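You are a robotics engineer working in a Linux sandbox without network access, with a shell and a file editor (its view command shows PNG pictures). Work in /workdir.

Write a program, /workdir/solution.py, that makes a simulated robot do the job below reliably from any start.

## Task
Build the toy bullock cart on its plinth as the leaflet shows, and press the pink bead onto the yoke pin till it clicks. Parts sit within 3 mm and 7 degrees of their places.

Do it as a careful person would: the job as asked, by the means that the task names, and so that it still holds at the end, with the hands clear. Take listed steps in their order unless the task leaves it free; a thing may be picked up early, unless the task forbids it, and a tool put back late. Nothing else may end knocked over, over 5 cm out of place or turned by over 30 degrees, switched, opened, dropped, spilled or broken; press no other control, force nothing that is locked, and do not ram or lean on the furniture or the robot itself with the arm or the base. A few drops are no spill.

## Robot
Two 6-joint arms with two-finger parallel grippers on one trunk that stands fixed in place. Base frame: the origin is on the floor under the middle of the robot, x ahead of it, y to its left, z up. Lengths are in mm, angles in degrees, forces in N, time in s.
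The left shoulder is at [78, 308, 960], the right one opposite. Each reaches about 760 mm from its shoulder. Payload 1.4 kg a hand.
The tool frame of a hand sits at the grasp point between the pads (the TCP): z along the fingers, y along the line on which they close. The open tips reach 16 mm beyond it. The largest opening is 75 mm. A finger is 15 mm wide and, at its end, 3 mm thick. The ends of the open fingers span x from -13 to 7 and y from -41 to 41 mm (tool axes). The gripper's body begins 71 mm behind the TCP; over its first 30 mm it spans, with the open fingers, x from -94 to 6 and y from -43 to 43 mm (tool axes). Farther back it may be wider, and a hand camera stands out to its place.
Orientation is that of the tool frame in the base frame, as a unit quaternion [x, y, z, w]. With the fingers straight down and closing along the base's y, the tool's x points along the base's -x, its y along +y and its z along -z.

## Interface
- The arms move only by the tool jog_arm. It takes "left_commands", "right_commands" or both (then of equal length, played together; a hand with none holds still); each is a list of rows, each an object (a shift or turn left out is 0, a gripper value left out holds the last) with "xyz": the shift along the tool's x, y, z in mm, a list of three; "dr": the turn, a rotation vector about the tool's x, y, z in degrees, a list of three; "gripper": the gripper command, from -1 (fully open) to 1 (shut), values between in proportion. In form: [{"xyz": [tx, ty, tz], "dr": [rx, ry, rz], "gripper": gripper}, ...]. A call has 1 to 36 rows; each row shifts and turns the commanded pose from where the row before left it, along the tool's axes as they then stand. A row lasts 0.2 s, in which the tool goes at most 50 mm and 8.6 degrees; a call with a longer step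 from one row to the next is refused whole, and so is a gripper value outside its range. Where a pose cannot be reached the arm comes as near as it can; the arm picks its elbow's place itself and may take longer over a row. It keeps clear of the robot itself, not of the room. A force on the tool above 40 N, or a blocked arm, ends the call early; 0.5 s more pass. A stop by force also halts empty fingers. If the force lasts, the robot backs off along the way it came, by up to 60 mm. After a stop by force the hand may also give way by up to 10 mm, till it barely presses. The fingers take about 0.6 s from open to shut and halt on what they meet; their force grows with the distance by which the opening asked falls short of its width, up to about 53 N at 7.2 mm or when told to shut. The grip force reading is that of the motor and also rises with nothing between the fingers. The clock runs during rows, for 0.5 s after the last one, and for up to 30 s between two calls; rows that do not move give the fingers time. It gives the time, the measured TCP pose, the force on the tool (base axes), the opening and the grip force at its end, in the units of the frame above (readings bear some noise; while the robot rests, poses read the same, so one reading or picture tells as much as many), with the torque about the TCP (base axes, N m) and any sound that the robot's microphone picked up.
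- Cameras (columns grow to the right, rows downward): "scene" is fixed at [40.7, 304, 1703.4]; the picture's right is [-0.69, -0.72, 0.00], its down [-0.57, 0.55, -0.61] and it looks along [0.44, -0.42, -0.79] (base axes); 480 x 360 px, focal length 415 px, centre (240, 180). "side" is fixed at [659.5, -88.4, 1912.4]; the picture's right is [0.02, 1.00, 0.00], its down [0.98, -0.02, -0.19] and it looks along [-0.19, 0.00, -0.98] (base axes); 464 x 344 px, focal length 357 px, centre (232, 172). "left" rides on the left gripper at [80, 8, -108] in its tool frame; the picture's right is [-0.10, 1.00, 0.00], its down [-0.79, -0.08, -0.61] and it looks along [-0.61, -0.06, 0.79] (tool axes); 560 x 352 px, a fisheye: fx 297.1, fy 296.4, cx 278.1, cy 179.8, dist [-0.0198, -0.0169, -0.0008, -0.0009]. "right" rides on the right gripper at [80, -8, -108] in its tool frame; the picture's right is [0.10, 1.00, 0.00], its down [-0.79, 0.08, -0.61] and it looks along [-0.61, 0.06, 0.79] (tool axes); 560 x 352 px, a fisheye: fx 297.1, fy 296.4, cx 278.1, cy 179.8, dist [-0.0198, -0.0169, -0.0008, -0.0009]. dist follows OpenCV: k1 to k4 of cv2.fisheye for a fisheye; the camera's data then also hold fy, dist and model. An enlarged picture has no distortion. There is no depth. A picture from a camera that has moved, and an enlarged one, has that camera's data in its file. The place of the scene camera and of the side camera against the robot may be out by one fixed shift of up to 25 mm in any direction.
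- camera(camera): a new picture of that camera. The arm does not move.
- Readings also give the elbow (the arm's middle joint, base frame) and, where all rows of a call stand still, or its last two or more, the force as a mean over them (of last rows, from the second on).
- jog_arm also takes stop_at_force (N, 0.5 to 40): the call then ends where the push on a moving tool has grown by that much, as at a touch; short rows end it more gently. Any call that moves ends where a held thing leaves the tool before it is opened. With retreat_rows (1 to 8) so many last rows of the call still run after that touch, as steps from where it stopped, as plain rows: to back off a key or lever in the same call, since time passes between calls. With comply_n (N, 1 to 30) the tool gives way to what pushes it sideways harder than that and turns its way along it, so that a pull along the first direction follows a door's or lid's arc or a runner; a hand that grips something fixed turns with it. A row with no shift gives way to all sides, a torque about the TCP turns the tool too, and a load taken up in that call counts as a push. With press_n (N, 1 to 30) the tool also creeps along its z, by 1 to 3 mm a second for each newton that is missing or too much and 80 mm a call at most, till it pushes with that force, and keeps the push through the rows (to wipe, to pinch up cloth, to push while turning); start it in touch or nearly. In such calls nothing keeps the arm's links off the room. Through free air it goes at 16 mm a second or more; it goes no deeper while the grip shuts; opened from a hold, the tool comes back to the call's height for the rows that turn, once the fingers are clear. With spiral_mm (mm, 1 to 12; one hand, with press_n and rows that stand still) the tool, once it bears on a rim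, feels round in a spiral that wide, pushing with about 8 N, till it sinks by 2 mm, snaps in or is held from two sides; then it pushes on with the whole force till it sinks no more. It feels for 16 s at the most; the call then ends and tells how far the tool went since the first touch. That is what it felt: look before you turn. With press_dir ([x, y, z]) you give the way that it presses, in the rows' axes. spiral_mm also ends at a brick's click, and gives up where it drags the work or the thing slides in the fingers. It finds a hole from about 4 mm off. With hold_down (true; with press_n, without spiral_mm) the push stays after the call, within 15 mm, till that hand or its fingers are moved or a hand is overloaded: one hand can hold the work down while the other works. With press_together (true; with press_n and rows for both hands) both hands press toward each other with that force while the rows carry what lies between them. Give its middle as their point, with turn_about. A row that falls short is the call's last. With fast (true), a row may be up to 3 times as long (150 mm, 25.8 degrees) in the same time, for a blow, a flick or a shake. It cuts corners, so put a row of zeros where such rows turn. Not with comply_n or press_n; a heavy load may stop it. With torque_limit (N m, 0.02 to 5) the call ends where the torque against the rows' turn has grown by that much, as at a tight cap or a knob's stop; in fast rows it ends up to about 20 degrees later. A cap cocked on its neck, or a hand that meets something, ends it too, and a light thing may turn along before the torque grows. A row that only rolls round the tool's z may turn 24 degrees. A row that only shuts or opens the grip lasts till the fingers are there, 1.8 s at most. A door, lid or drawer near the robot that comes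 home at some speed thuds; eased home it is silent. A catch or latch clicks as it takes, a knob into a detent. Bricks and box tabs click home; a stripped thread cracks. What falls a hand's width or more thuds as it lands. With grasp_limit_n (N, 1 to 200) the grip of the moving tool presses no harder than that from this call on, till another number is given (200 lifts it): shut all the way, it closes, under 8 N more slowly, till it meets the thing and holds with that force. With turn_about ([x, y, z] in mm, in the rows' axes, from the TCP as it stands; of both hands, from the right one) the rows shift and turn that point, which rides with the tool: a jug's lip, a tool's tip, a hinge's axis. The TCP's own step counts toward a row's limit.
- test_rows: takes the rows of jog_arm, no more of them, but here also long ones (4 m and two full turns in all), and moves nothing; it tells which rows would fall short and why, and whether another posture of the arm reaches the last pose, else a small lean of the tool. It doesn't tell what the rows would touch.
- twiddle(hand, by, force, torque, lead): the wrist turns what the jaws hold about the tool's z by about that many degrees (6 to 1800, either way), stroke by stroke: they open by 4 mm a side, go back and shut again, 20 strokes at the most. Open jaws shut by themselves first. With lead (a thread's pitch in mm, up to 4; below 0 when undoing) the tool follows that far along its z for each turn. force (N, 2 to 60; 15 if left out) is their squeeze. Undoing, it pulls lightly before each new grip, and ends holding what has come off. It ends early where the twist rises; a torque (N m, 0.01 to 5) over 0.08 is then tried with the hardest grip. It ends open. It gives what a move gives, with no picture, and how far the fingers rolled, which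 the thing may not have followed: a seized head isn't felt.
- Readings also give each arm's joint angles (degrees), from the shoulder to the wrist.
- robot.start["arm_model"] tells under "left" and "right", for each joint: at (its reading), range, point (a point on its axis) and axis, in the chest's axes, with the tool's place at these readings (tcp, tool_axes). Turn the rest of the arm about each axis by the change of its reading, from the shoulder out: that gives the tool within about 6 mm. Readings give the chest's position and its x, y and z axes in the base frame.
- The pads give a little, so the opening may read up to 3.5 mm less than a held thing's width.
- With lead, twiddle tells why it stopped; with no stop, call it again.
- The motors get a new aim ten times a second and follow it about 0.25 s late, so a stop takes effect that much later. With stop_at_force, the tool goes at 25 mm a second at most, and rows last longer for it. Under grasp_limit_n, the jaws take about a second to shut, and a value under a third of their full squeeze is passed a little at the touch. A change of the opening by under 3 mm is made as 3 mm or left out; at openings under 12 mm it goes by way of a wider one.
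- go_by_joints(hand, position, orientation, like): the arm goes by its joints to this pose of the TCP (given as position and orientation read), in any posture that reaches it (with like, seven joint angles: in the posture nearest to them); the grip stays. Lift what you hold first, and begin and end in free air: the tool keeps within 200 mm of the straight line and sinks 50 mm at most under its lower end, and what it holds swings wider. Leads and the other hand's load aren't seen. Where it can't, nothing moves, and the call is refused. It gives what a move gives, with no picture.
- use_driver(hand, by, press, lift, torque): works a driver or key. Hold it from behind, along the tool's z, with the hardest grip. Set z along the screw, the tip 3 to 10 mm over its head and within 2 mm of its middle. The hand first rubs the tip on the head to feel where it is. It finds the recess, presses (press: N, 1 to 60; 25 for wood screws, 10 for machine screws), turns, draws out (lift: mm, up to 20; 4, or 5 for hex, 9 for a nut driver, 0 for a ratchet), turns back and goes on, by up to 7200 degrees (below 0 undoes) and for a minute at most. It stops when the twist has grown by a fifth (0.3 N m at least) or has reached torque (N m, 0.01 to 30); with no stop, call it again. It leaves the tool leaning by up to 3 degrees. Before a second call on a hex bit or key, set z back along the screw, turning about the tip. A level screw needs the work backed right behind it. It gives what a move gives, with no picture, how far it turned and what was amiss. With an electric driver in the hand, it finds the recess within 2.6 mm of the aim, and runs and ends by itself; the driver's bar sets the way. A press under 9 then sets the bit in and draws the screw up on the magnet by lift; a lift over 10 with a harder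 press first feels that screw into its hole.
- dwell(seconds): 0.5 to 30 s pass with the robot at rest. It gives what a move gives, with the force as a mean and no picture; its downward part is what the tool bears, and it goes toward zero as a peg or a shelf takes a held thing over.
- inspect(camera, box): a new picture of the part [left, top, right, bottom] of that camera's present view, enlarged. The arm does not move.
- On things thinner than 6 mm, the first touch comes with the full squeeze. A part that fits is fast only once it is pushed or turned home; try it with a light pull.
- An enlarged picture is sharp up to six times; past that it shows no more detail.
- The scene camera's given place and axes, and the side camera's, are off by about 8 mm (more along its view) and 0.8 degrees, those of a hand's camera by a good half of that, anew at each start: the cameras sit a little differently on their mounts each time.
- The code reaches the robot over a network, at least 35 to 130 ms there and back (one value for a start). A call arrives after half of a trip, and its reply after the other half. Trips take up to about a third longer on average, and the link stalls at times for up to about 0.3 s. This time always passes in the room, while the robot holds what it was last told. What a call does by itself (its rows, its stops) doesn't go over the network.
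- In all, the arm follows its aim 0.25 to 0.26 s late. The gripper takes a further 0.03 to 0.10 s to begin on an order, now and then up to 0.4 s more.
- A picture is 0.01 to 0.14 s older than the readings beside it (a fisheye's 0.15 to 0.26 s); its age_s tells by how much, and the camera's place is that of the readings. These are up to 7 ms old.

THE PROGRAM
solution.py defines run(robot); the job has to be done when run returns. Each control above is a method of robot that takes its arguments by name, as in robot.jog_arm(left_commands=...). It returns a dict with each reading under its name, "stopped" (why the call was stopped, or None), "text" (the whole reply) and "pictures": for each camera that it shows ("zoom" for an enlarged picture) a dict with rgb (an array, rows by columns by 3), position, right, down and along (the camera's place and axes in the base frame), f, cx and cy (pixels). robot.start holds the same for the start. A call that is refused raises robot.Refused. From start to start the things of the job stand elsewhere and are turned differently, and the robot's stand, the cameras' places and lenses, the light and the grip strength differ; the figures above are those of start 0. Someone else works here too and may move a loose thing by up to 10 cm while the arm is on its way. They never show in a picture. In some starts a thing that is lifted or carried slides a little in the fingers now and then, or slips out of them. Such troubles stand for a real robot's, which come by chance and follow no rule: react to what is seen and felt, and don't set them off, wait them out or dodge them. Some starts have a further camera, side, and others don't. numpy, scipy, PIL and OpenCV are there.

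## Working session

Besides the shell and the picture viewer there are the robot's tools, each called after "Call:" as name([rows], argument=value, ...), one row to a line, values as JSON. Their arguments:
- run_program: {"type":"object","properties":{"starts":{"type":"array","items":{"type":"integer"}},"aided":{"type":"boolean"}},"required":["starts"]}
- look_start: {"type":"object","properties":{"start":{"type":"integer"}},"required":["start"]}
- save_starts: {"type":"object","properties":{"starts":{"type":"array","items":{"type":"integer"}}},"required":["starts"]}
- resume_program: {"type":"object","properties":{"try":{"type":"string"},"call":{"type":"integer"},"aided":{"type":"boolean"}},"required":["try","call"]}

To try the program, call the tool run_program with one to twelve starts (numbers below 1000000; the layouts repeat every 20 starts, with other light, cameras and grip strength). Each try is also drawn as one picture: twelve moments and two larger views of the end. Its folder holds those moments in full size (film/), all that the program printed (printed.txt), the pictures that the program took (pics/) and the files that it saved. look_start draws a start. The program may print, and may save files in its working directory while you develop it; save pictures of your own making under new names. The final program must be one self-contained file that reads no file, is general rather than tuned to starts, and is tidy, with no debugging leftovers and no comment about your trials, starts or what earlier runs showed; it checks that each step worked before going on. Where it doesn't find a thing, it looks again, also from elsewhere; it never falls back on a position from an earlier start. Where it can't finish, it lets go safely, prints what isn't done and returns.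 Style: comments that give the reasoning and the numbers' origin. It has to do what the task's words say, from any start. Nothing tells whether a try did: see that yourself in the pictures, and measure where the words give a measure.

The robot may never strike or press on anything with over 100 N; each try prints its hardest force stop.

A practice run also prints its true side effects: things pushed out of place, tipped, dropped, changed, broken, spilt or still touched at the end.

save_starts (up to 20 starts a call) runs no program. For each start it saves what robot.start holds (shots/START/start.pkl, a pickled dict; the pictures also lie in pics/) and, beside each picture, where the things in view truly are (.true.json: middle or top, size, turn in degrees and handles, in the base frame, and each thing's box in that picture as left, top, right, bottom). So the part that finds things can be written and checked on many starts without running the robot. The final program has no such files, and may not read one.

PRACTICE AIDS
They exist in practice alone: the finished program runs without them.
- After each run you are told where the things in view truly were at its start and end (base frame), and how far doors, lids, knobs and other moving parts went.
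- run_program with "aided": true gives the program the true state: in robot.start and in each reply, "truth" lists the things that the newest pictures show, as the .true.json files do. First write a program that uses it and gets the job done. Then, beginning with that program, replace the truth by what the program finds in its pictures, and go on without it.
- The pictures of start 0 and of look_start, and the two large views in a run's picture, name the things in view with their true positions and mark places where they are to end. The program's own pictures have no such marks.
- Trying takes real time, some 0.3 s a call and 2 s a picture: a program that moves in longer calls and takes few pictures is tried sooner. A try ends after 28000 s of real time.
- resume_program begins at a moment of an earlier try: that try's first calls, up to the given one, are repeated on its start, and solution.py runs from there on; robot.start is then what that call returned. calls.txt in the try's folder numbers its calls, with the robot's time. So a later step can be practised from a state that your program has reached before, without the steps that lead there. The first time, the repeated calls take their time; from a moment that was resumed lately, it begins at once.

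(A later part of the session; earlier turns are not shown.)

```bash
cd /workdir && cat src/f_arm.py
```

```text
# ---------------------------------------------------------------- the arms
# Joints: heading, shoulder, elbow, wrist pitch, wrist yaw, roll. The lengths are those of the robot's arm model.

UPPER_ARM, FOREARM, WRIST, TOOL = (0, 0, 264), (-60, 0, 245), (0, 0, 74), (44, 0, 166.3)
JOINT_AXES, LINKS = (Z, Y, Y, Y, -X, Z), ((20, 0, 0), UPPER_ARM, FOREARM, WRIST, (0, 0, 0), TOOL)
# The stops, less a margin. With the elbow straighter than this the hand sways for seconds, unseen by the readings.
LOWEST, HIGHEST = np.array([-120, -60, 36, -85, -80, -115]) * DEG, np.array([120, 110, 165, 85, 80, 115]) * DEG
# Friction makes a joint stop this far short of its command after a sudden step, and after a steady move (measured).
BAND, LAG = np.array([[0.26, 1.2, 0.8, 0.7, 0.6, 0.5], [0.27, 1.2, 0.95, 1.1, 0.62, 0.55]]) * DEG
SCATTER = np.array([0.3, 0.25, 0.2, 0.18, 0.12, 0.1]) * DEG         # of a small turn; the first joint also has play
TICK = 0.1 * DEG        # joints are read in such steps
STIFFNESS = np.array([80, 80, 80, 10, 10, 10]) * 1000.0     # N mm a radian; from how joints lag under a known push
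HELD_UP = np.array([2.5, 4.5, 4.5, 4.5, 4, 4]) * DEG        # twice the most that a joint falls short in free air
OPEN = 75


def link_poses(side, joints):
    """The frames at the shoulder, elbow, wrist pitch, wrist centre (twice) and TCP."""
    pose, poses = shift(60, 300 * side, 960), []
    for axis, link, angle in zip(JOINT_AXES, LINKS, np.moveaxis(joints, -1, 0)):
        pose = pose @ turn(axis, angle) @ shift(link)
        poses.append(pose)
    return poses


def joints_for(side, poses):
    """The joint angles that give these TCP poses, with the elbow up; NaN beyond the arm's reach."""
    x, y, z = np.moveaxis(poses[..., :3, :3], (-1, -2), (0, 1))
    wrist = TOOL[0] * -x + TOOL[2] * -z + np.moveaxis(poses[..., :3, 3] - (60, 300 * side, 960), -1, 0)
    heading = np.arctan2(wrist[1], wrist[0])
    cos, sin = np.cos(heading), np.sin(heading)
    pitch = np.arctan2(cos * z[0] + sin * z[1], z[2]) % (2 * np.pi)
    yaw = np.arcsin(np.clip(cos * z[1] - sin * z[0], -1, 1))
    roll = np.arctan2(cos * x[1] - sin * x[0], cos * y[1] - sin * y[0])
    out = np.hypot(wrist[0], wrist[1]) - LINKS[0][0] - WRIST[2] * np.sin(pitch)
    up, upper, fore = wrist[2] - WRIST[2] * np.cos(pitch), UPPER_ARM[2], np.linalg.norm(FOREARM)
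    bend = (out ** 2 + up ** 2 - upper ** 2 - fore ** 2) / (2 * upper * fore)
    bend = np.arccos(np.where(abs(bend) < 1, bend, np.nan))
    shoulder = np.arctan2(out, up) - np.arctan2(fore * np.sin(bend), upper + fore * np.cos(bend))
    elbow = bend - np.arctan2(FOREARM[0], FOREARM[2])
    return np.stack([heading, shoulder, elbow, pitch - shoulder - elbow, yaw, roll], -1)


def strain(joints):
    """The cost of a posture: 0 well within the joints' ranges, rising toward their ends, infinite beyond."""
    room = np.minimum(joints - LOWEST, HIGHEST - joints) / DEG
    cost = np.sum(np.clip(1 - room / (10, 10, 22, 12, 20, 14), 0, 1) ** 2, -1)
    return np.where(np.all(room > 0, -1), 4 * cost, np.inf)


def camera_pose(data):
    axes = np.c_[data['right'], data['down'], data['along']]
    return frame(Rotation.from_matrix(axes).as_matrix(), data['position'])


class Camera(Node):
    """A camera; its given place is off by a little that stays the same throughout."""

    def __init__(self, world, robot, name, hand=None):
        super().__init__(world, name)
        self.robot, self.hand, self.lens = robot, hand, robot.start['pictures'][name]
        self.mount = camera_pose(self.lens) if hand is None else inverse(hand.reading) @ camera_pose(self.lens)
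        self.put(hand, self.mount, *((0.8, 16) if hand is None else (0.5, 3.5)))

    def box(self, points):
        """The corners of the part of the camera's view that holds these points, as far as they are in it."""
        lens, size = self.lens, np.array(self.lens['rgb'].shape[1::-1])
        seen = carry(inverse(self.pose()), points)
        off_axis = np.minimum(angle_between(seen, Z), 80 * DEG)[:, None]
        pixels = (lens['cx'], lens['cy']) + lens['f'] * unit(seen[:, :2]) * (off_axis if 'dist' in lens else np.tan(off_axis))
        low, high = np.clip(pixels.min(0), 0, size), np.clip(pixels.max(0), 0, size)
        half = np.maximum((high - low) / 2, size / 12)          # it is sharp up to six times
        middle = np.clip((low + high) / 2, half, size - half)
        return np.array([middle - half, middle + half]).astype(int)

    def zoom(self, points):
        return Picture(self.robot.inspect(camera=self.name, box=self.box(points).ravel().tolist())['pictures']['zoom'], self)

    def preview(self, points):
        """The view that a hand's enlarged picture of these points would have."""
        lens, size = self.lens, np.full(2, self.lens['rgb'].shape[1])
        corners = np.array(list(itertools.product(*(self.box(points) - (lens['cx'], lens['cy'])).T))) / lens['f']
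        corners = unit(corners) * np.tan(np.minimum(np.linalg.norm(corners, axis=1, keepdims=True), 1.1))
        focal = size[0] / np.ptp(corners, axis=0).max()
        return View(self, focal, (size - focal * (corners.min(0) + corners.max(0))) / 2, size)


class Hand(Node):
    """An arm. Its node is the true tool frame: the reading, turned and shifted about the TCP (in base axes) by an
    error of which one part lasts and one part wanders as the arm moves."""

    LASTING, WANDERING = np.repeat([3.5 * DEG, 6], 3), np.repeat([1.1 * DEG, 3.5], 3)
    SETTLE = 2      # rows of rest after a move; before that the hand still swings and pictures lag

    def __init__(self, world, robot, name):
        super().__init__(world, name, size=12)
        self.robot, self.side, self.held, self.clicked = robot, 1 if name == 'left' else -1, None, False
        self.errors, self.reading = np.zeros(12), None
        world.spread[self.slots, self.slots] = np.diag(np.r_[self.LASTING, self.WANDERING] ** 2)
        self.fingers = [Node(world, 'finger', finger_shape(side), 0) for side in (1, -1)]
        palm = Node(world, 'palm', palm_shape(), 0)
        self.limbs = [Node(world, 'limb', Shape([rod('unknown', -np.array(link), (0, 0, 0), 50)], 30, 30), 0) for link in LINKS[1:4]]
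        for node in self.fingers + [palm]:
            node.parent = self
        self.body = self.fingers + [palm] + self.limbs
        world.scenery += self.body
        world.hands.append(self)
        self.take_in(robot.start)
        self.camera = Camera(world, robot, name, self)
        self.band, self.lag = BAND.copy(), LAG.copy()
        self.lose_aim()

    def motion(self):
        motion = np.zeros((6, len(self.belief.spread)))
        motion[:, self.slots] = np.tile(adjoint(shift(self.local[:3, 3])), 2)
        return motion

    def correct(self, step):
        self.errors = self.errors + step
        self.local = self.true_pose(self.reading)

    def true_pose(self, reading, sign=1):
        """The true pose at a reading, or with sign -1 the reading at a true pose."""
        error = sign * (self.errors[:6] + self.errors[6:])
        return frame(turn(error[:3])[:3, :3] @ reading[..., :3, :3], reading[..., :3, 3] + error[3:])

    def joints_for(self, poses):
        return joints_for(self.side, self.true_pose(poses, -1))

    def wander(self, travel):
        """The wandering error is renewed over some 200 mm of travel."""
        keep, slots, spread = np.exp(-travel / 200), slice(self.slots.start + 6, self.slots.stop), self.belief.spread
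        spread[slots] *= keep
        spread[:, slots] *= keep
        spread[slots, slots] += np.diag(self.WANDERING ** 2 * (1 - keep ** 2))
        self.errors = self.errors * np.repeat([1, keep], 6)

    def stand(self, joints, width):
        """Sets the arm's frames to a posture, a real or an imagined one."""
        poses = link_poses(self.side, joints)
        if self.reading is not None:
            step = inverse(self.reading) @ poses[-1]
            self.wander(np.linalg.norm(step[:3, 3]) + 200 * np.linalg.norm(rotvec(step)))
        self.joints, self.width, self.reading, self.local = joints, width, poses[-1], self.true_pose(poses[-1])
        for finger, side in zip(self.fingers, (1, -1)):
            finger.local = shift(0, side * width / 2, 0)
        for limb, pose in zip(self.limbs, poses[1:]):
            limb.local = pose

    def take_in(self, reply):
        """Takes the pose from the joints' readings; the reading of the pose itself has more noise."""
        heading, shoulder, _, elbow, pitch, yaw, roll = np.array(reply[self.name + '_joint angles']) * DEG
        self.stand(np.array([-self.side * heading, shoulder, elbow, pitch, self.side * (yaw - 90 * DEG), -self.side * roll]),
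                   reply[self.name + '_grip_width'])

    def lose_aim(self):
        """The aim is the posture to which the motors pull. It can't be read, only reckoned from the rows sent (which
        add up to aim + bias) and from where the joints stop. Once the robot has set it by itself, that starts anew."""
        self.aim, self.bias, self.aim_known = self.joints.copy(), np.zeros(6), np.zeros(6, bool)

    def rows(self, aims, pace):
        """Rows that take the aim through these postures, straight in the joints."""
        joints, self.aim = [self.aim + self.bias], aims[-1]
        for aim in np.add(aims, self.bias):
            for count in itertools.count(1):
                poses = link_poses(self.side, np.linspace(joints[-1], aim, count + 1))[-1]
                moves = inverse(poses[:-1]) @ poses[1:]
                size = max(np.linalg.norm(moves[:, :3, 3], axis=1).max() / 48, np.linalg.norm(rotvec(moves), axis=1).max() / (8.4 * DEG))
                if size < pace:
                    break
            joints += list(np.linspace(joints[-1], aim, count + 1)[1:])
        poses = link_poses(self.side, np.array(joints))[-1]
        moves = inverse(poses[:-1]) @ poses[1:]
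        return [{'xyz': xyz, 'dr': dr} for xyz, dr in zip(moves[:, :3, 3].tolist(), (rotvec(moves) / DEG).tolist())]

    def send(self, rows):
        """Plays rows."""
        for first in range(0, len(rows), 36):
            try:
                reply = self.robot.jog_arm(**{self.name + '_commands': rows[first:first + 36]})
            except self.robot.Refused as refusal:
                self.lose_aim()
                raise Trouble(f'a move was refused: {refusal}')
            stopped, self.clicked = reply['stopped'], self.clicked or 'click' in reply['text'].lower()
            if stopped and self.held is not None:
                reply = self.robot.dwell(seconds=0.6)       # if the part is gone, the fingers show it by then
            for hand in self.belief.hands:      # an arm at rest creeps, too
                hand.take_in(reply)
            if stopped:
                self.lose_aim()
            for hand in self.belief.hands:
                hand.check_hold()
            if stopped:
                raise Trouble(f'the {self.name} arm was {stopped}')

    def check_hold(self):
        """Fingers that lose a part shut all the way."""
        if self.held is not None and self.width < 1.5:
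            part, self.held = self.held, None
            part.hand_over(None)
            part.local, part.checked = self.belief.settle(part.shape, part.local), False
            raise Trouble(f'the {part.name} slipped out of the {self.name} hand')

    def relax(self, *rows):
        """Takes the aim back to the joints, so that the arm no longer pushes; then plays these rows."""
        self.send(self.rows([self.joints], 1) + list(rows))

    def go(self, path, pace=1.0, opening=None, free=True):
        """Goes through these postures. Each joint's aim leads by what friction takes in its direction, and by nothing
        where it is to stand; at a slow pace that lead is taken up first, so that the joints start together.
        A free move is one that should touch nothing."""
        aims, last, far = [self.aim], self.joints, np.sum(abs(np.diff([self.joints, *path], axis=0))) > 15 * DEG
        for joints in path:
            change = joints - last
            ways = np.sign(change) * (abs(change) > TICK)
            if pace < 1 and np.any(abs(last + 0.9 * ways * self.band - aims[-1]) > 0.6 * self.band):
                aims.append(last + 0.9 * ways * self.band)
            aims.append(joints + ways * self.lag)
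            last = joints
        rows = self.rows(aims[1:], pace) + [{} for _ in range(self.SETTLE if far else 1)]
        if opening is not None:
            rows[0]['gripper'] = 1 - 2 * opening / OPEN
        self.send(rows)
        if free and (self.held is None or not self.held.large):       # under the plinth's weight the arm sags
            if self.aim_known.all() and np.any(abs(last - self.joints) > HELD_UP):
                log('      held up', ((last - self.joints) / DEG).round(1))
                self.relax()
                self.lose_aim()
                raise Trouble(f'something holds the {self.name} arm up')
            known = self.aim_known
            self.learn_friction(self.lag, LAG, ways * (abs(change) > 3 * TICK), last - self.joints, 0.25)
            # A bias that outlasts long moves is a fault in the sum of the rows.
            self.bias = self.bias * np.where(known, 0.7 if far else 1, 0.1)

    def learn_friction(self, band, usual, ways, miss, gain):
        """A joint that falls short has its aim elsewhere than reckoned, or a wider band. The bias is bounded,
        since it may just as well be a touch that holds the joint back."""
        most = np.where(self.aim_known, 2, 6) * DEG
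        bias = np.clip(self.bias + abs(ways) * np.where(self.aim_known, gain, 0.8) * miss, -most, most)
        band[:] = np.clip(band + 0.3 * gain * self.aim_known * ways * miss, 0.7 * usual, 1.4 * usual)
        self.aim, self.bias, self.aim_known = self.aim + self.bias - bias, bias, self.aim_known | (ways != 0)

    def nudge(self, change):
        """Turns some joints a little while friction holds the rest. From rest a joint jumps by half a degree at least,
        so smaller turns are made by a pulse of one row: the drive passes on 0.6 of that, and the joint makes 0.7 of
        what lies beyond its band. Returns False if the joints act as though the hand had met something."""
        start, ways, small = self.joints, np.sign(change), abs(change) < 0.65 * DEG
        change = np.where(small, change, change - 0.15 * DEG * ways)        # going too far would cost more
        lead = np.where(small, (change / 0.7 + ways * self.band) / 0.6, change + ways * self.band)
        aims = [start + lead, start + ~small * lead, start + ~small * change]
        if np.any(abs(self.aim - start) > 0.5 * self.band):
            aims.insert(0, start)
        self.send(self.rows(aims, 1))
        miss = start + change - self.joints + 0.5 * TICK * ways * (self.joints == start)
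        if np.any(self.aim_known & (abs(miss) > 1.3 * DEG + 0.15 * abs(change))):
            log('      nudge blocked', (miss / DEG).round(1))
            self.relax()
            return False
        self.learn_friction(self.band, BAND, ways, miss / np.where(small, 0.7, 1), np.where(small, 0.45, 0.25))
        return True

    def line(self, start, end):
        """Postures along the straight line between two true poses."""
        count = int(np.linalg.norm(end[:3, 3] - start[:3, 3]) / 30) + 1
        shares = np.arange(1, count + 1) / count
        path = self.joints_for(shift(np.outer(shares, end[:3, 3] - start[:3, 3])) @ start @ turn(rotvec(inverse(start) @ end), shares))
        # Planning keeps a margin that may be used up here.
        if not np.all((path > LOWEST - np.array([3, 3, 10, 3, 6, 3]) * DEG) & (path < HIGHEST + 3 * DEG)):
            raise Trouble(f'the {self.name} arm does not reach')
        return list(path)

    def slide(self, *poses, pace=0.6, **options):
        """Goes to true poses in straight lines."""
        self.go(sum(map(self.line, (self.pose(), *poses), poses), []), pace, **options)

    def withdraw(self, move, pace=0.4):
        """Gets away from a touch by that shift or, where the arm can't do so, by rising from the shoulder."""
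        try:
            path = self.line(self.pose(), shift(move) @ self.pose())
        except Trouble:
            path = [self.joints - np.eye(6)[1] * np.linalg.norm(move) / 450]
        self.go(path, pace, free=False)

    def rates(self, points):
        """How points that ride on the tool move as each joint turns (joints, points, 3)."""
        places = carry(self.true_pose(link_poses(self.side, self.joints + 1e-4 * np.eye(7, 6))[-1]), points)
        return (places[:6] - places[6]) / 1e-4

    def leader(self, points, way):
        """The joint that moves these points most nearly along that line, and by how much for each radian."""
        rates = self.rates(points).mean(1)
        joint = np.argmax(abs(unit(rates[:5]) @ way))
        return joint, rates[joint] @ way

    def fewest_turns(self, points, miss, tolerance, way=None):
        """The change of joints that makes up for the miss of these points best, counting the scatter and the tilt that
        each joint brings. If a way is given, the joint that leads along it is free, and only the miss across it counts."""
        rates, free = self.rates(points), [] if way is None else [self.leader(points, way)[0]]
        if way is not None:     # it matters less that the points arrive together
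            rates, miss = (v - 0.6 * ((v - v.mean(-2, keepdims=True)) @ way)[..., None] * way for v in (rates, miss))
        best = (np.inf, None)
        for count in range(4):
            for joints in itertools.combinations([joint for joint in range(6) if joint not in free], count):
                joints, change = list(joints), np.zeros(6)
                change[joints + free] = np.linalg.lstsq(rates[joints + free].reshape(-1, miss.size).T, miss.ravel(), 1e-6)[0]
                left = np.linalg.norm(miss - np.tensordot(change, rates, 1), axis=1).max()
                if count == 0 and left < tolerance:
                    return change, True
                tilt = np.linalg.norm([change[0], change[1:4].sum(), change[4], 0.4 * change[5]]) / DEG
                scatter = ((SCATTER ** 2 + (0.15 * change) ** 2) * dot(rates, rates).mean(1) + 0.02) @ (abs(change) > TICK / 2)
                cost = left ** 2 + 0.15 * (scatter + tilt ** 2)
                if count and cost < best[0]:
                    best = cost, change
        return best[1], False

    def trim(self, points, targets, tolerance, way=None, gap=0):
        """Brings points that ride on the tool to their targets, step by step and with as few joints as will do,
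        while friction holds the others. With a way (outward), they stop about that gap short of the targets, where
        one joint alone can take them on: its path is then free of scatter. Returns how far they were moved (infinite
        after a touch)."""
        start = carry(self.pose(), points)
        for _ in range(6):
            change, done = self.fewest_turns(points, targets - carry(self.pose(), points), tolerance, way)
            if way is not None:
                joint, rate = self.leader(points, way)
                change[joint] += gap / rate
                change[joint] *= not -gap < change[joint] * rate < 0.55 * gap
                done = done and change[joint] == 0
            log('      trim', (targets - carry(self.pose(), points)).round(1).tolist(), (change / DEG).round(2), done)
            if done:
                break
            if not self.nudge(change * (abs(change) > 0.3 * TICK)):
                return np.inf
        return np.linalg.norm(carry(self.pose(), points) - start, axis=1).max()

    def led_on(self, points, way, distance):
        """The posture in which the leading joint alone has moved these points that far along the way."""
        joint, rate = self.leader(points, way)
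        return self.joints + np.eye(6)[joint] * distance / rate

    def stab(self, points, targets, way, depth):
        """Takes the points on by the leading joint alone till they are 3 mm past the targets, then straight on."""
        entered = self.led_on(points, way, np.mean((targets - carry(self.pose(), points)) @ way) - 3)
        pose = self.true_pose(link_poses(self.side, entered)[-1])
        end = shift(np.mean(targets - carry(pose, points), 0) - depth * way) @ pose
        self.go([entered] + self.line(pose, end), 0.12, free=False)

    def bear(self, point, loads):
        """Bears on what the hand touches with each load in turn: a force (N) at that point of the tool and a torque
        (N mm) about it, in base axes. The wrist is so soft that an aim which merely lay beyond the touch would bend it;
        instead each joint's aim leads by its share of the load."""
        tools = self.true_pose(link_poses(self.side, self.joints + 1e-4 * np.eye(7, 6))[-1]) @ shift(point)
        rates = np.c_[tools[:6, :3, 3] - tools[6, :3, 3], rotvec(tools[:6] @ inverse(tools[6]))] / 1e-4
        leads = np.asarray(loads) @ rates.T / STIFFNESS
        leads += self.band * np.clip(3 * leads / self.band, -1, 1)
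        self.send(self.rows(list(self.joints + leads), 0.35) + [{}])

    def grip(self, opening):
        self.relax({'gripper': 1 - 2 * opening / OPEN}, {})
```

```bash
cd /workdir && cat src/g_plan.py
```

```text
# ---------------------------------------------------------------- planning grasps and ways

class Grasps:
    """All ways to hold a kind of part: tool poses in its frame (grasps, symmetric copies), widths and costs."""

    def __init__(self, kind):
        points, found = kind.shape.points, []
        for point, closing, cost in kind.pinches:
            for side in (1, -1)[:1 if kind.round else 2]:
                across = along(side * np.array(closing), point) @ turn(X, 90 * DEG)
                x, y, z = carry(inverse(across), points).T
                width = 2 * abs(y[(np.hypot(x, z) < 4) & (abs(y) < OPEN / 2)]).max()
                if cost >= 5:       # by two edges
                    width = 2 * abs(y[np.hypot(x, z) < 7]).max()
                near = points[abs(y) > width / 2 - 0.5]
                for angle, depth in itertools.product(range(0, 360, 12), (3, 8, 11.5)):
                    tool = across @ turn(Y, angle * DEG) @ shift(0, 0, -depth)
                    if self.fits(carry(inverse(tool), near), width) and carry(inverse(tool), kind.shape.extremes)[:, 2].min() > -62:
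                        found.append((tool, width, cost + 0.8 * (depth / 11.5) ** 4, depth))
        tools, self.widths, self.costs, self.depths = map(np.array, zip(*found))
        self.tools = kind.copies @ tools[:, None]

    @staticmethod
    def fits(points, width):
        """Whether fingers that close to that width meet the part nowhere but at the pinch."""
        x, y, z = points.T
        back, front, inner, outer = finger_spans(z)
        gap = abs(y) - width / 2
        return not np.any((z < 17.5) & (x > back - 1.5) & (x < front + 1.5) & (gap > inner + 0.7) & (gap < outer + 8))


def hand_balls():
    """Balls (x, y, z, radius, finger) that cover the hand, with margins that grow away from the fingertips."""
    balls, z = [], 14.0
    while z > -70:
        back, front, _, outer = finger_spans(z)
        radius = max(2, 0.5 * outer)
        balls += [(x, side * (outer - radius), z, radius + 0.5 + 0.05 * (16 - z), side) for side in (1, -1)
                  for x in np.linspace(back + radius, front - radius, int((front - back) / radius / 1.9) + 1)]
        z -= 1.7 * radius
    balls += [(x, y, -83, 19, 0) for x in (-84, -57, -30, -3) for y in (-39, -13, 13, 39)]
    balls += [(-44, 0, z, 38, 0) for z in (-110, -135)] + [(-44, 0, -166, 54, 0)]
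    balls += [(x, 0, -119, 17, 0) for x in (10, 32, 54)] + [(x, y, -114, 21, 0) for x in (72, 84) for y in (-6, 6)]
    return np.array(balls)


HAND_BALLS = hand_balls()
CHEST_FRONT, CHEST_TOP = 125, 965


def arm_balls(side, joints, openings):
    """Centres and radii of the balls of the hand and the forearm, in each of these postures."""
    poses = link_poses(side, joints)
    centres = HAND_BALLS[:, :3] + np.asarray(openings)[..., None, None] / 2 * HAND_BALLS[:, 4:] * Y
    elbow, wrist = poses[1][:, None, :3, 3], poses[2][:, None, :3, 3]
    forearm = wrist + np.linspace(0, 1, 6)[:, None] * (elbow - wrist)
    return np.hstack([carry(poses[-1], centres), forearm]), np.r_[HAND_BALLS[:, 3], np.full(6, 55)]


class Room:
    """Tells how far an arm stays from the things on the table, from the table and from the robot's chest."""

    FAR = 30

    def __init__(self, world, without=None):
        self.world = world
        things = [thing for thing in world.scenery if isinstance(thing, Thing) and not thing.rides_on(without)]
        self.tree = cKDTree(np.vstack([np.zeros((1, 3))] + [carry(thing.pose(), thing.shape.points) for thing in things]))

    def gaps(self, centres, radii):
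        gaps = np.minimum(centres[..., 2] - TABLE_TOP, np.maximum(centres[..., 0] - CHEST_FRONT, centres[..., 2] - CHEST_TOP))
        for these in radii < 8, (radii >= 8) & (radii < 25), radii >= 25:
            if these.any():
                distances = self.tree.query(centres[:, these], distance_upper_bound=radii[these].max() + self.FAR)[0]
                gaps[:, these] = np.minimum(gaps[:, these], distances)
        return np.minimum((gaps - radii).min(1), self.FAR)

    def arm_gaps(self, hand, joints, openings):
        return self.gaps(*arm_balls(hand.side, joints, openings))

    def costs(self, hand, tools, openings, lift, exact=True):
        """The cost of taking or leaving a part with the tool at each of these poses: the open hand comes or goes
        along its z, the part along the lift. If not exact, only the ground is reckoned with."""
        costs = np.full(len(tools), np.inf)
        tips = carry(tools, np.array([(x, y, 15) for x in (-6, 6) for y in (-1, 1)]) * np.c_[np.ones(len(tools)), openings / 2 + 2,
                                                                                       np.ones(len(tools))][:, None])
        index = np.flatnonzero((tools[:, 2, 2] < 0.1) & (tips[..., 2].min(1) > TABLE_TOP))
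        joints = hand.joints_for(tools[index])
        index, joints = index[np.isfinite(strain(joints))], joints[np.isfinite(strain(joints))]
        postures = [joints, hand.joints_for(tools[index] @ shift(-BACK_OFF * Z)), hand.joints_for(shift(lift) @ tools[index])]
        lean = angle_between(tools[index, :3, 2], -Z) / (50 * DEG)
        costs[index] = np.max([strain(joints) for joints in postures], 0) + lean ** 2
        keep = np.isfinite(costs[index])
        postures.insert(1, (postures[0] + postures[1]) / 2)
        for joints in postures if exact else postures[:1]:
            these = index[keep]
            if len(these):
                centres, radii = arm_balls(hand.side, joints[keep], openings[these])
                gaps = self.gaps(centres, radii) if exact else (centres[..., 2] - self.world.ground(centres) - radii).min(1)
                costs[these] += np.where(gaps > 0, (4 if joints is postures[0] else 1) * np.exp(-gaps / 3), np.inf)
                keep = np.isfinite(costs[index])
        return costs


BACK_OFF = 45       # how far from a grasp the open hand waits


def outside_cart(points):
    """How far points (in the plinth's frame) lie outside the plinth and the lanes along which the wheels come."""
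    flat = points[..., :2]
    return np.minimum((abs(flat) - PLINTH_HALF).max(-1), (abs(flat - (BED_X, 0)) - (25, 95)).max(-1))


class Station:
    """A pose in which a part rests: on the ground (no base), or fitted to a base along its own z, that deep.
    The tips are the points of the part that go in first; unless given, the end of a peg."""

    def __init__(self, base, local, depth=0.0, tips=None, play=0.4):
        self.base, self.local, self.depth, self.play = base, local, depth, play
        self.tips = np.array([-depth * Z] if tips is None else tips, float)

    def pose(self):
        return self.local if self.base is None else self.base.pose() @ self.local

    def way_out(self):
        return Z if self.base is None else self.pose()[:3, 2]

    def mouths(self):
        """Where the tips are as they first touch."""
        return carry(self.pose(), self.tips + self.depth * Z)

    def lift(self):
        return (self.depth + 22) * self.way_out()

    def copy_for(self, part):
        """The symmetric copy of this pose that the part is nearest to."""
        poses = inverse(self.pose() @ part.kind.copies) @ part.pose()
        return part.kind.copies[np.argmax(np.trace(poses, axis1=1, axis2=2))]

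    def misfit(self, part):
        """The part's pose relative to its place."""
        return inverse(self.pose()) @ part.pose() @ inverse(self.copy_for(part))

    def miss(self, part):
        """Where its tips are, from their places and along the station's axes."""
        return carry(self.misfit(part), self.tips) - self.tips

    def tilt(self, part):
        misfit = self.misfit(part)
        return angle_between(misfit[:3, 2], Z) if part.kind.round else np.linalg.norm(rotvec(misfit))

    def holds(self, part):
        """Whether the part sits here, with some margin to the 3 mm and 7 degrees that are allowed."""
        miss = self.miss(part)
        return abs(miss[:, 2]).max() < 2.3 and np.linalg.norm(miss[:, :2], axis=1).max() < 2.2 + self.play and self.tilt(part) < 6 * DEG

    def engages(self, part):
        """Whether the part has at least begun to go in."""
        miss = self.miss(part)
        return (np.all((miss[:, 2] > -4) & (miss[:, 2] < self.depth - 3)) and self.tilt(part) < 14 * DEG
                and np.linalg.norm(miss[:, :2], axis=1).max() < 2.6 + self.play)

    def assume(self, part, height, doubt):
        """Takes the part to be in here, that high (give or take the doubt) and turned about its axis as it was."""
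        misfit, axis = self.misfit(part), abs(self.local[:3, 2])
        local = self.local @ shift(height * Z) @ turn(Z, np.arctan2(misfit[1, 0], misfit[0, 0])) @ self.copy_for(part)
        tilt = min(2.5, 150 * self.play / part.shape.reach)
        part.put(self.base, local, tilt + axis * (4 if part.kind.round else 0.5), self.play + axis * (doubt - self.play))


class Route:
    """The cheapest way to bring a part to one of its goals, if need be by putting it down and taking it anew."""

    REGRASP = 7

    def __init__(self, world, hands, part, goals, spare):
        self.world, self.hands, self.part, self.goals, self.spare = world, hands, part, goals, spare
        self.room = Room(world, part)
        if part.kind.grasps is None:
            part.kind.grasps = Grasps(part.kind)
        if goals is None:       # anywhere out of the way
            spots = self.spots(part.kind.steady_turns)
            self.goals = goals = spots[::len(spots) // 17 + 1]
        self.grasps, self.stations = part.kind.grasps, list(goals)
        self.tables, self.exact = [self.table(goal, True).min(-1) for goal in goals], set(range(len(goals)))

    def opening(self, width, station):
        """Fingers that leave a fitted part open less than those that come for a loose one."""
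        return np.clip(width + (7 if station in self.goals and station.depth else self.spare), 13, OPEN)

    def table(self, station, exact):
        """Costs by hand, grasp and symmetric copy."""
        tools, shape = (station.pose() @ self.grasps.tools).reshape(-1, 4, 4), self.grasps.tools.shape[:2]
        openings = self.opening(np.repeat(self.grasps.widths, shape[1]), station)
        return np.array([self.room.costs(hand, tools, openings, station.lift(), exact).reshape(shape) + self.grasps.costs[:, None] / 2
                         for hand in self.hands])

    def spots(self, turns):
        """Free, level places within easy reach, with the part turned in all these ways; and the free holes made for it."""
        world, shape = self.world, self.part.shape
        grid = np.array([(x, y, 0.0) for x in range(260, 580, 15) for y in range(-600, 600, 15)])
        rims = world.ground(grid[:, None] + (shape.reach + 8) * SPREAD_OUT[::5])
        grid[:, 2] = rims.max(1)
        others = self.room.tree.data[self.room.tree.data[:, 2] > world.ground(self.room.tree.data) + 3]
        free = cKDTree(others[:, :2]).query(grid[:, :2])[0] - shape.reach
        handy = abs(np.hypot(grid[:, 0] - 60, abs(grid[:, 1]) - 300) - 420)
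        worth = np.minimum(free, 60) - 0.15 * handy
        worth[(np.ptp(rims, axis=1) > 0) | (free < 12) | ~world.on_table(grid, shape.reach + np.array([30, 60]))] = -np.inf
        for pose in world.plinth.pose(), world.plinth_place:
            worth[outside_cart(carry(inverse(pose), grid)) < shape.reach + 15] = -np.inf
        stations = [Station(tray, pose, -shape.points[:, 2].min()) for tray, pose in self.part.homes
                    if self.part not in world.racked
                    and self.room.tree.query(carry(tray.pose() @ pose, 20 * Z))[0] > 14]
        for side in (1, 1, 1, -1, -1, -1, 0, 0):        # some for each hand, some between them
            here = np.where(side * grid[:, 1] > 0 if side else abs(grid[:, 1]) < 220, worth, -np.inf)
            if here.max() > -np.inf:
                point = grid[here.argmax()]
                worth[np.linalg.norm(grid - point, axis=1) < 90] = -np.inf
                poses = world.settle(shape, shift(point) @ turns @ shift(-shape.middle))
                stations += [Station(None, pose) for pose in poses]
        return stations

    def best(self, first_costs):
        """The number of the best next station and the whole cost, given what it costs to get to each station."""
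        totals = first_costs(True)
        if totals[:len(self.goals)].min() < self.REGRASP + 2:
            return totals[:len(self.goals)].argmin(), totals[:len(self.goals)].min()
        if len(self.stations) == len(self.goals):
            self.stations += self.spots(self.part.kind.steady_turns)
            self.tables += [self.table(station, False).min(-1) for station in self.stations[len(self.goals):]]
        while True:
            tables = np.array(self.tables)
            to_go = np.where(np.arange(len(tables)) < len(self.goals), 0, np.inf)
            for _ in range(3):
                holding = (tables + to_go[:, None, None]).min(0)
                to_go = np.minimum(to_go, (tables + holding).min((1, 2)) + self.REGRASP)
            totals = first_costs(False) + to_go
            chain = [totals.argmin()]
            while chain[-1] >= len(self.goals) and len(chain) < 4:
                chain.append(np.argmin((tables[chain[-1]] + tables).min((1, 2)) + to_go + np.isin(range(len(tables)), chain) * 99))
            if self.exact.issuperset(chain) or totals.min() == np.inf:
                return chain[0], totals.min()
            for number in set(chain) - self.exact:
                self.tables[number] = self.table(self.stations[number], True).min(-1)
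                self.exact.add(number)

    def pick(self, station):
        """The hand, the grasp's width and its tool pose (in the part's frame) to take the part from where it rests.
        A grasp that has been used before has evidently not done the job, so others are preferred."""
        table = self.table(station, True)
        for hand, grasp in self.part.grips:
            changes = inverse(grasp) @ self.grasps.tools
            distances = np.linalg.norm(changes[..., :3, 3], axis=-1) / 12 + np.linalg.norm(changes[..., :3, :3] - np.eye(3), axis=(2, 3))
            table[self.hands.index(hand)] += 3 * np.exp(-distances.min(1, keepdims=True) / 0.6)
        number, cost = self.best(lambda _: (table.min(-1) + np.array(self.tables)).min((1, 2)))
        if cost == np.inf:
            return None
        hand, grasp, copy = np.unravel_index(np.argmin(table + self.tables[number][..., None]), table.shape)
        self.cost, self.next = cost, self.stations[number]
        return self.hands[hand], self.grasps.widths[grasp], self.grasps.tools[grasp, copy]

    def put(self, hand):
        """The next station for the part as it really sits in the hand, and the symmetric copy to go for."""
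        tools, known, self.room = self.part.kind.copies @ inverse(self.part.local), {}, Room(self.world, self.part)

        def costs(number):
            station, exact = self.stations[number], number in self.exact
            if (number, exact) not in known:
                openings = np.full(len(tools), self.opening(hand.width + 1, station))
                known[number, exact] = self.room.costs(hand, station.pose() @ tools, openings, station.lift(), exact)
            return known[number, exact]

        number, cost = self.best(lambda _: np.array([costs(number).min() for number in range(len(self.stations))]))
        if cost < np.inf:
            return self.stations[number], self.part.kind.copies[costs(number).argmin()]
        # It is held so awkwardly that it can only be let go just above a free place, however it may then fall.
        for station in self.spots(turn(Z, np.arange(-60, 61, 30) * DEG) @ frame(self.part.pose()[:3, :3])):
            for height in (0, 6, 14) * (not station.depth):
                tool = shift(height * Z) @ station.pose() @ inverse(self.part.local)
                if self.room.costs(hand, tool[None], np.array([hand.width + 8]), station.lift())[0] < np.inf:
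                    return Station(None, shift(height * Z) @ station.pose()), np.eye(4)
        raise Trouble(f'there is no place for the {self.part.name} as it is held')
```

```bash
cd /workdir && cat src/h_move.py; cat hook.py; ps aux | grep fake
```

```text
# ---------------------------------------------------------------- getting about, and looking

def around(point, radius):
    return point + radius * SPREAD_OUT


class Robot:
    """Both arms and all cameras, with what is known of the things."""

    PARKED = np.array([75, -5, 95, 80, 0, 0]) * DEG       # the left hand up and out to its side
    APART = 60      # a little nearer to each other, the robot holds the arms back by itself

    def __init__(self, robot):
        self.world = World()
        self.hands = [Hand(self.world, robot, name) for name in ('left', 'right')]
        self.cameras = [Camera(self.world, robot, name) for name in ('scene', 'side') if name in robot.start['pictures']]
        self.not_at = {name: [] for name in self.world.kinds}      # places that looked right from afar, and weren't

    def other(self, hand):
        return self.hands[hand is self.hands[0]]

    @staticmethod
    def balls(hand, joints, opening):
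        """The balls that cover an arm and what it holds, in each of these postures."""
        centres, radii = arm_balls(hand.side, joints, np.full(len(joints), opening))
        tools = link_poses(hand.side, joints)[-1]
        if hand.held is not None:
            points = hand.held.shape.points
            points = np.vstack([points[(steps(100, 1) * len(points)).astype(int)], hand.held.shape.extremes[::2]])
            centres = np.hstack([centres, carry(tools @ hand.held.local, points)])
            radii = np.r_[radii, np.full(len(points), 2)]
        return carry(hand.true_pose(tools) @ inverse(tools), centres), radii

    def gaps_between_arms(self, hand, joints, others=()):
        """For each posture, the gap to the other arm as it stands and in the other postures given."""
        other = self.other(hand)
        (mine, radii), (theirs, their_radii) = (
            (centres[:, few], radii[few]) for centres, radii in (
                self.balls(hand, joints, OPEN), self.balls(other, np.array([other.joints, *others]), other.width))
            for few in [(radii > 10) | (np.arange(len(radii)) % 6 == 0)])
        gaps = [(cdist(mine.reshape(-1, 3), centres) - their_radii).min(1) for centres in theirs]
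        return (np.min(gaps, 0).reshape(len(joints), -1) - radii).min(1)

    def way_to(self, hand, goal, opening):
        """Postures that lead to the goal clear of all things, by raising the arm at either end if need be. The other
        arm is in the way only if it holds something. Returns the room to spare, the path and all postures along it."""
        room, best = Room(self.world, hand.held), (-np.inf,)
        detours = [(first, last, 0) for first, last in sorted(itertools.product((0, 6, 13, 22, 34), repeat=2), key=sum)]
        for first, last, aside in detours + [(up, up, aside) for aside in (20, 40) for up in (0, 13)]:
            ends = [joints + DEG * np.array([hand.side * aside, -up, 0, 0, 0, 0])
                    for joints, up in ((hand.joints, first), (goal, last)) if up or aside]
            path = [hand.joints, *np.clip(np.reshape(ends, (-1, 6)), LOWEST - 5 * DEG, HIGHEST), goal]
            joints = np.vstack([np.linspace(a, b, int(abs(b - a).max() / (2 * DEG)) + 2) for a, b in zip(path, path[1:])])
            centres, radii = self.balls(hand, joints, max(opening, hand.width))
            gaps = room.gaps(centres, radii)
            if self.other(hand).held is not None:
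                gaps = np.minimum(gaps, self.gaps_between_arms(hand, joints) - self.APART + Room.FAR)
            # Near its ends a way can't be clearer than they are.
            travel = np.r_[0, np.cumsum(np.linalg.norm(np.diff(centres[:, 0], axis=0), axis=1))]
            needed = np.minimum(np.minimum(gaps[0] + 0.15 * travel, gaps[-1] + 0.15 * (travel[-1] - travel)), Room.FAR) - 4
            if (gaps - needed).min() > best[0]:
                best = (gaps - needed).min(), path[1:], joints
            if best[0] >= 0:
                break
        return best

    def travel(self, hand, goal, opening=None, elbow_room=50):
        """Takes an arm through free air to a posture. The other arm makes way, and leaves it that much room there."""
        if not np.all(np.isfinite(goal)):
            raise Trouble('the place is out of reach')
        _, path, joints = self.way_to(hand, goal, hand.width if opening is None else opening)
        gaps = self.gaps_between_arms(hand, joints)
        if gaps.min() < min(self.APART, gaps[0] - 5) or gaps[-1] < self.APART + elbow_room:
            self.park(self.other(hand))
        hand.go(path, opening=opening)

    def park(self, hand):
        """Takes an empty hand out of the way; a part is never carried beyond the table."""
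        goal = self.PARKED * (hand.side, 1, 1, 1, 1, 1)
        if hand.held is None and abs(goal - hand.joints).max() > 5 * DEG:
            hand.go(self.way_to(hand, goal, hand.width)[1])

    def viewpoints(self, hand, target, distances, steep, others):
        """For each direction of sight, the handiest posture in which the arm is clear of all else, with its cost."""
        azimuth, down, distance, roll = (grid.ravel() for grid in np.meshgrid(
            np.arange(-180, 180, 15) * DEG, np.arange(12, 90, 11) * DEG, distances, np.arange(0, 360, 30) * DEG, indexing='ij'))
        # The fingers fill one half of the picture, so the target goes into the other half.
        cameras = (shift(target) @ turn(Z, azimuth) @ turn(Y, down + 90 * DEG) @ turn(Z, roll)
                   @ shift(-distance[:, None] * Z) @ turn(X, -(10 + distance / 40) * DEG))
        joints = hand.joints_for(cameras @ inverse(hand.camera.local))
        costs = np.nan_to_num(strain(joints) + ((down / DEG - steep) / 25) ** 2 + (distance - distances[0]) / 150
                              + 0.6 * np.linalg.norm(joints - hand.joints, axis=-1), nan=np.inf, posinf=np.inf)
        by_roll = costs.reshape(-1, 12)
        usable = np.flatnonzero(by_roll < np.sort(by_roll)[:, 3:4])
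        if len(usable) and self.other(hand).held is not None:
            usable = usable[self.gaps_between_arms(hand, joints[usable], others) > self.APART + 5]
        if len(usable):
            usable = usable[Room(self.world).gaps(*self.balls(hand, joints[usable], OPEN)) > 22]
        best = {(azimuth[k], down[k]): k for k in usable[np.argsort(-costs[usable])]}
        return [(costs[k], hand, joints[k]) for k in best.values()]

    def rank_views(self, hands, target, distances, steep, judge=None, sights=(), others=()):
        """Postures of these hands, if empty, in which the camera looks at the target from about that steeply above
        (degrees), best first. The judge tells the cost of what a camera would see; earlier lines of sight are shunned."""
        options = sum((self.viewpoints(hand, target, distances, steep, others) for hand in hands if hand.held is None), [])
        ranked, real = [], self.world.remember()
        for cost, hand, joints in sorted(options, key=lambda option: option[0])[:60]:
            if cost < min([option[0] for option in ranked], default=np.inf) or len(ranked) < 4:
                hand.stand(joints, OPEN)
                sight = unit(target - hand.camera.pose()[:3, 3])
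                cost += sum(5 * np.exp(-(angle_between(sight, other) / (30 * DEG)) ** 2) for other in sights)
                ranked.append((cost + (0 if judge is None else judge(hand.camera)), hand, joints, sight))
                self.world.restore(real)
        return sorted(ranked, key=lambda option: option[0])

    def take_view(self, ranked, sights):
        """Goes to the first of these views to which there is a clear way. Returns its camera, or None."""
        for _, hand, joints, sight in ranked[:8]:
            if self.way_to(hand, joints, OPEN)[0] > -8:
                self.travel(hand, joints, OPEN, 0)
                sights.append(sight)
                return hand.camera

    def view(self, things, points, distances, steep, sights):
        """Brings a hand's camera to where a picture of these points shows most of these things."""
        def judge(camera):
            shown = [min(1, e.worth.sum() / 30) for e in self.world.edges(camera.preview(points), things, 50)]
            return 8 * (1 - sum(shown) / len(things))

        target = (points.min(0) + points.max(0)) / 2
        return self.take_view(self.rank_views(self.hands, target, distances, steep, judge if things else None, sights), sights)

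    def look(self, camera, points, *focus):
        """Takes a picture of these points and corrects the belief by it. If a thing in focus doesn't fit, the picture
        is read again, allowing for a small and then a large jolt. The picture then tells each thing's support."""
        world, picture = self.world, camera.zoom(points)
        things = [thing for thing in world.scenery if isinstance(thing, Thing) and (not focus or thing.large or any(
            np.linalg.norm(thing.middle() - other.middle()) < other.shape.reach + 60 for other in focus))]
        things += [finger for hand in self.hands for finger in hand.fingers if camera.hand is not None]
        before, best, strays = world.remember(), -np.inf, []
        for jolt in (0, 1, 3):
            for hand in self.hands:     # the joints have some play even at rest
                hand.wander(0.7 + 12 * jolt ** 2 * (hand is camera.hand or hand.held in focus))
            for thing in strays:
                thing.jolt(jolt)
            edges = world.track(picture, things)
            support = {e.thing: e.support for e in edges}
            worth = sum(support.get(thing, world.FAIR) for thing in focus) - 0.03 * jolt
            if worth > best:
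                best, picture.support, after = worth, support, world.remember()
                picture.edges, picture.jolt = edges, jolt  # DEV
            world.restore(before)
            strays += [thing for thing in focus if support.get(thing, 1) < thing.good - 0.05 * (jolt > 0) and thing not in strays]
            if all(picture.support.get(thing, 1) >= thing.good - 0.07 * (jolt > 0) for thing in focus):
                break
        world.restore(after)
        return picture

    def allowed(self, thing):
        """Where a thing can be: the trays stand to either side, the leaflet behind."""
        low, high = {'left tray': ((280, 50), (800, 570)), 'right tray': ((280, -600), (800, -80)), 'plinth': ((230, -350), (800, 300)),
                     'leaflet': ((680, -500), (1100, 500))}.get(thing.name, ((200, -750), (850, 750)))

        def allowed(points):
            fine = np.all((points[..., :2] > low) & (points[..., :2] < high), -1)
            if not thing.large:
                fine = fine & self.world.on_table(points, (8, 40))
            for place in self.not_at[thing.name]:
                fine = fine & (np.linalg.norm((points - place)[..., :2], axis=-1) > 18)
            return fine
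        return allowed

    def seek_in(self, pictures, things):
        world = self.world
        all_odds = [Odds(picture, world.scenery) for picture in pictures]
        for thing in things:
            if thing not in world.scenery and world.find(thing, all_odds, self.allowed(thing)):
                # Of a tray, a look from afar is enough.
                thing.checked = thing.large and thing is not world.plinth
                if thing.large:
                    for picture in pictures:
                        world.track(picture, [other for other in world.scenery if other.rides_on(thing)])

    @staticmethod
    def patch(x, y, half_x, half_y):
        return np.array([(x + a, y + b, z) for a in (-half_x, half_x) for b in (-half_y, half_y) for z in (TABLE_TOP, TABLE_TOP + 60)])

    def search(self, things):
        """Seeks whichever of these things have no known place: with the fixed cameras, then from above with a hand."""
        world = self.world

        def missing():
            return [thing for thing in things if thing not in world.scenery]

        for camera in self.cameras:
            if missing():
                for hand in self.hands:
                    self.park(hand)
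                pictures = [self.look(camera, self.patch(520, y, 260, 250)) for y in (-400, -30, 340)]
                if world.table not in world.scenery:
                    wide = camera.zoom(self.patch(620, 0, 400, 700) + 250 * np.outer(np.arange(8) == 7, Z))
                    world.see_table(pictures + [wide])
                    self.seek_in(pictures, [world.left_tray, world.right_tray, world.plinth])
                    self.seek_in([wide], [world.leaflet])
                self.seek_in(pictures, things)
        edge = world.table.pose()[0, 3] + world.table.shape.points[:, 0].min()
        places = [np.array([edge + x, y, TABLE_TOP + 20]) for x in (110, 330) for y in (-480, -240, 0, 240, 480)]
        while missing() and places:
            # The search spreads from where the thing was last seen or, at first, from the side where such parts are kept.
            first = missing()[0]
            hint = first.middle() if first.local[:3, 3].any() else (500, 350 if first.name in ('linchpin', 'bead') else -450, TABLE_TOP)
            points = self.patch(*places.pop(np.argmin(np.linalg.norm(np.subtract(places, hint), axis=1)))[:2], 140, 150)
            camera = self.view([], points, (300, 360), 70, [])
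            if camera is not None:
                self.seek_in([self.look(camera, points)], things)
        return not missing()

    def refind(self, thing, picture, radius):
        """Finds a thing anew near its believed place, however it may lie there."""
        world, place, before = self.world, thing.middle(), self.world.remember()
        end_for_end = shift(thing.shape.middle) @ turn(X, np.pi) @ shift(-thing.shape.middle)
        believed = [(None, thing.pose())] + [(None, thing.pose() @ end_for_end)] * thing.kind.round
        world.hide(thing)
        found = world.find(thing, [Odds(picture, world.scenery)],
                           lambda points: np.linalg.norm((points - place)[..., :2], axis=-1) < radius, believed)
        if not found:
            world.restore(before)
        thing.checked = found
        return found

    def spot(self, camera, thing, points):
        """Whether a thing shows about where it is believed to be; in doubt it is sought anew around there."""
        picture = self.look(camera, points, thing)
        thing.support = picture.support.get(thing, 0)
        return thing.support >= thing.good or self.refind(thing, picture, 20 + thing.shape.reach / 2)

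    def inspect_closely(self, thing):
        """Whether the thing is near its believed place. One clear view is enough, or two poor ones that agree."""
        sights, places, reach = [], [], thing.shape.reach
        for _ in range(3):
            points = around(thing.middle(), reach + 40)
            camera = self.view([thing], points, reach + np.array([170, 240, 320]), 70 if thing.parent is None else 50, sights)
            if camera is None:
                break
            if (self.spot(camera, thing, points) if thing.large else self.refind(thing, self.look(camera, points), 45)
                    ) or self.refind(thing, self.look(camera, around(thing.middle(), reach + 120)), 150):
                if thing.support > thing.good - 0.05 or any(np.linalg.norm(thing.middle() - place) < 8 for place in places):
                    return True
                places.append(thing.middle())
            elif not places and (thing.parent is None or len(sights) > 1):
                break
        return False

    def locate(self, thing):
        """Makes sure, from near by, where and how a thing lies."""
        if isinstance(thing.parent, Thing):
            self.locate(thing.parent)
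        for _ in range(5):
            if thing in self.world.scenery and thing.checked:
                return
            if not self.search([thing]):
                break
            thing.checked = self.inspect_closely(thing)
            if not thing.checked:
                self.not_at[thing.name].append(thing.middle())
                self.world.lose(thing)
        self.not_at[thing.name] = []
        if not (thing in self.world.scenery and thing.checked):
            raise Trouble(f'the {thing.name} is nowhere to be seen')
"""dev hook: appended to the built solution; records replies, draws pictures, logs"""
import sys,os,time,pickle,numpy as np,cv2
sys.path.insert(0,'/workdir')
import dev
LOG=[]
class Rec:
    def __init__(s,robot): s.robot=robot; s.start=robot.start; s.Refused=robot.Refused; s.n=0; s.t=0; s.t0=time.time(); s.limit=json.load(open('/workdir/plan.json')).get('limit',9000); s.f=open('replies.pkl','wb'); pickle.dump(('start',{},robot.start),s.f)
    def __getattr__(s,name):
        def call(**k):
            if time.time()-s.t0>s.limit: raise TimeoutError
            r=getattr(s.robot,name)(**k); s.n+=1; s.t=r.get('t',s.t); pickle.dump((name,k,r),s.f); s.f.flush(); s.last=r; return r
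        return call
class Replay:
    class Refused(Exception): pass
    def __init__(s,run,upto=10**9): s.f=open('/workdir/runs/%s/replies.pkl'%run,'rb'); s.start=pickle.load(s.f)[2]; s.n=0; s.t=0; s.upto=upto
    def __getattr__(s,name):
        def call(**k):
            if s.n>=s.upto: raise EOFError
            n,k0,r=pickle.load(s.f); s.n+=1; s.t=r.get('t',s.t); s.last=r
            if n!=name: raise EOFError('diverged at %d: %s vs %s'%(s.n,n,name))
            return r
        return call
def install(ns,robot,draw='o'):
    t0=time.time(); np.set_printoptions(suppress=True,linewidth=200,legacy='1.25')
    LOG[:]=[open('log.txt','w')]
    def log(*w):
        print('[%d %.0f/%.0f]'%(robot.n,robot.t,time.time()-t0),*w,flush=True,file=LOG[0])
        if w and w[0]=='TROUBLE': print(robot.n,*w[1:])
    ns['log']=log
    if draw: os.makedirs(draw,exist_ok=True)
    look=ns['Robot'].look
    def look2(self,camera,points,*focus):
        p=look(self,camera,points,*focus)
        if draw:
            p.raw=robot.last['pictures']['zoom']['rgb']
            im=dev.overlay(self.world,p,scale=1.5,flip=camera.hand is not None,edges=getattr(p,'edges',[]))
            cv2.imwrite('%s/%04d.jpg'%(draw,robot.n),im[...,::-1],[1,88])
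        log('    look',camera.name,'j%d'%p.jolt,' '.join('%s %.2f'%(t.name.split()[-1][:5],v) for t,v in p.support.items() if t in focus or v<.45 and t.name!='finger'))
        return p
    ns['Robot'].look=look2
    find=ns['World'].find
    def find2(self,thing,odds,allowed,*a):
        del ns['DEBUG'][:]; r=find(self,thing,odds,allowed,*a); b=sorted(ns['DEBUG'],key=lambda d:-d[3])[:2]
        log('    find',thing.name,r,(thing.middle().round(),thing.pose()[:3,2].round(2)) if r else '',['%.0f %.2f %.0f'%d[1:4] for d in b]); return r
    ns['World'].find=find2
    return log


import io,types,traceback,json,glob
def dump(ns,job,path):
    class P(pickle.Pickler):
        def persistent_id(s,o):
            if isinstance(o,(Rec,Replay)): return ('robot',)
            if isinstance(o,type) and ns.get(o.__name__) is o and o.__module__==ns['Job'].__module__: return ('class',o.__name__)
            for k,v in named.items():
                if o is v: return ('obj',k)
        def reducer_override(s,o):
            if type(o).__module__==ns['Job'].__module__ and ns.get(type(o).__name__) is type(o):
                return (blank,(type(o),),o.__dict__)
            return NotImplemented
    w=job.world; named={}
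    for k,v in w.kinds.items(): named['k'+k]=v; named['s'+k]=v.shape
    ids={id(v):k for k,v in named.items()}
    def pid(s,o):
        if isinstance(o,(Rec,Replay)): return ('robot',)
        if isinstance(o,type) and ns.get(o.__name__) is o and o.__module__==ns['Job'].__module__: return ('class',o.__name__)
        if id(o) in ids: return ('obj',ids[id(o)])
    P.persistent_id=pid
    P(open(path,'wb')).dump(job)
def blank(c): return object.__new__(c)
def load(ns,robot,path):
    kinds=ns['make_kinds']()
    class U(pickle.Unpickler):
        def persistent_load(s,p):
            if p[0]=='robot': return robot
            if p[0]=='class': return ns[p[1]]
            return kinds[p[1][1:]] if p[1][0]=='k' else kinds[p[1][1:]].shape
    return U(open(path,'rb')).load()
def main(ns,robot,draw='o'):
    robot=Rec(robot); log=install(ns,robot,draw); os.makedirs('ck',exist_ok=True); job=None
    t=robot.start.get('t',0)
    if t>0:   # resumed: take the checkpoint with this robot time
        for f in sorted(glob.glob('/workdir/runs/*/ck/*.json'),reverse=True):
            c=json.load(open(f))
            if c['start']==os.getcwd().split('start')[-1] and abs(c['t']-t)<0.06:
                job=load(ns,robot,f[:-5]+'.pkl'); robot.n=c['n']; robot.t=t; log('resumed',f); break
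        else: print('no checkpoint for t',t); return
    def checkpoint(job):
        dump(ns,job,'ck/%04d.pkl'%robot.n); json.dump(dict(t=robot.t,n=robot.n,start=os.getcwd().split('start')[-1]),open('ck/%04d.json'%robot.n,'w')); log('CHECKPOINT',robot.n,len(job.fitted))
    ns['checkpoint']=checkpoint
    job=job or ns['Job'](robot)
    try: ns.get('experiment',ns['Job'].build)(job); end='DONE'
    except Exception as e: traceback.print_exc(file=LOG[0]); end='FAILED %r'%e
    log(end); print(end,'fitted',len(job.fitted),'calls',robot.n,'t %.0f'%robot.t)
agent     6546  0.0  0.0   4320  2644 ?        S    10:39   0:00 grep fake
```

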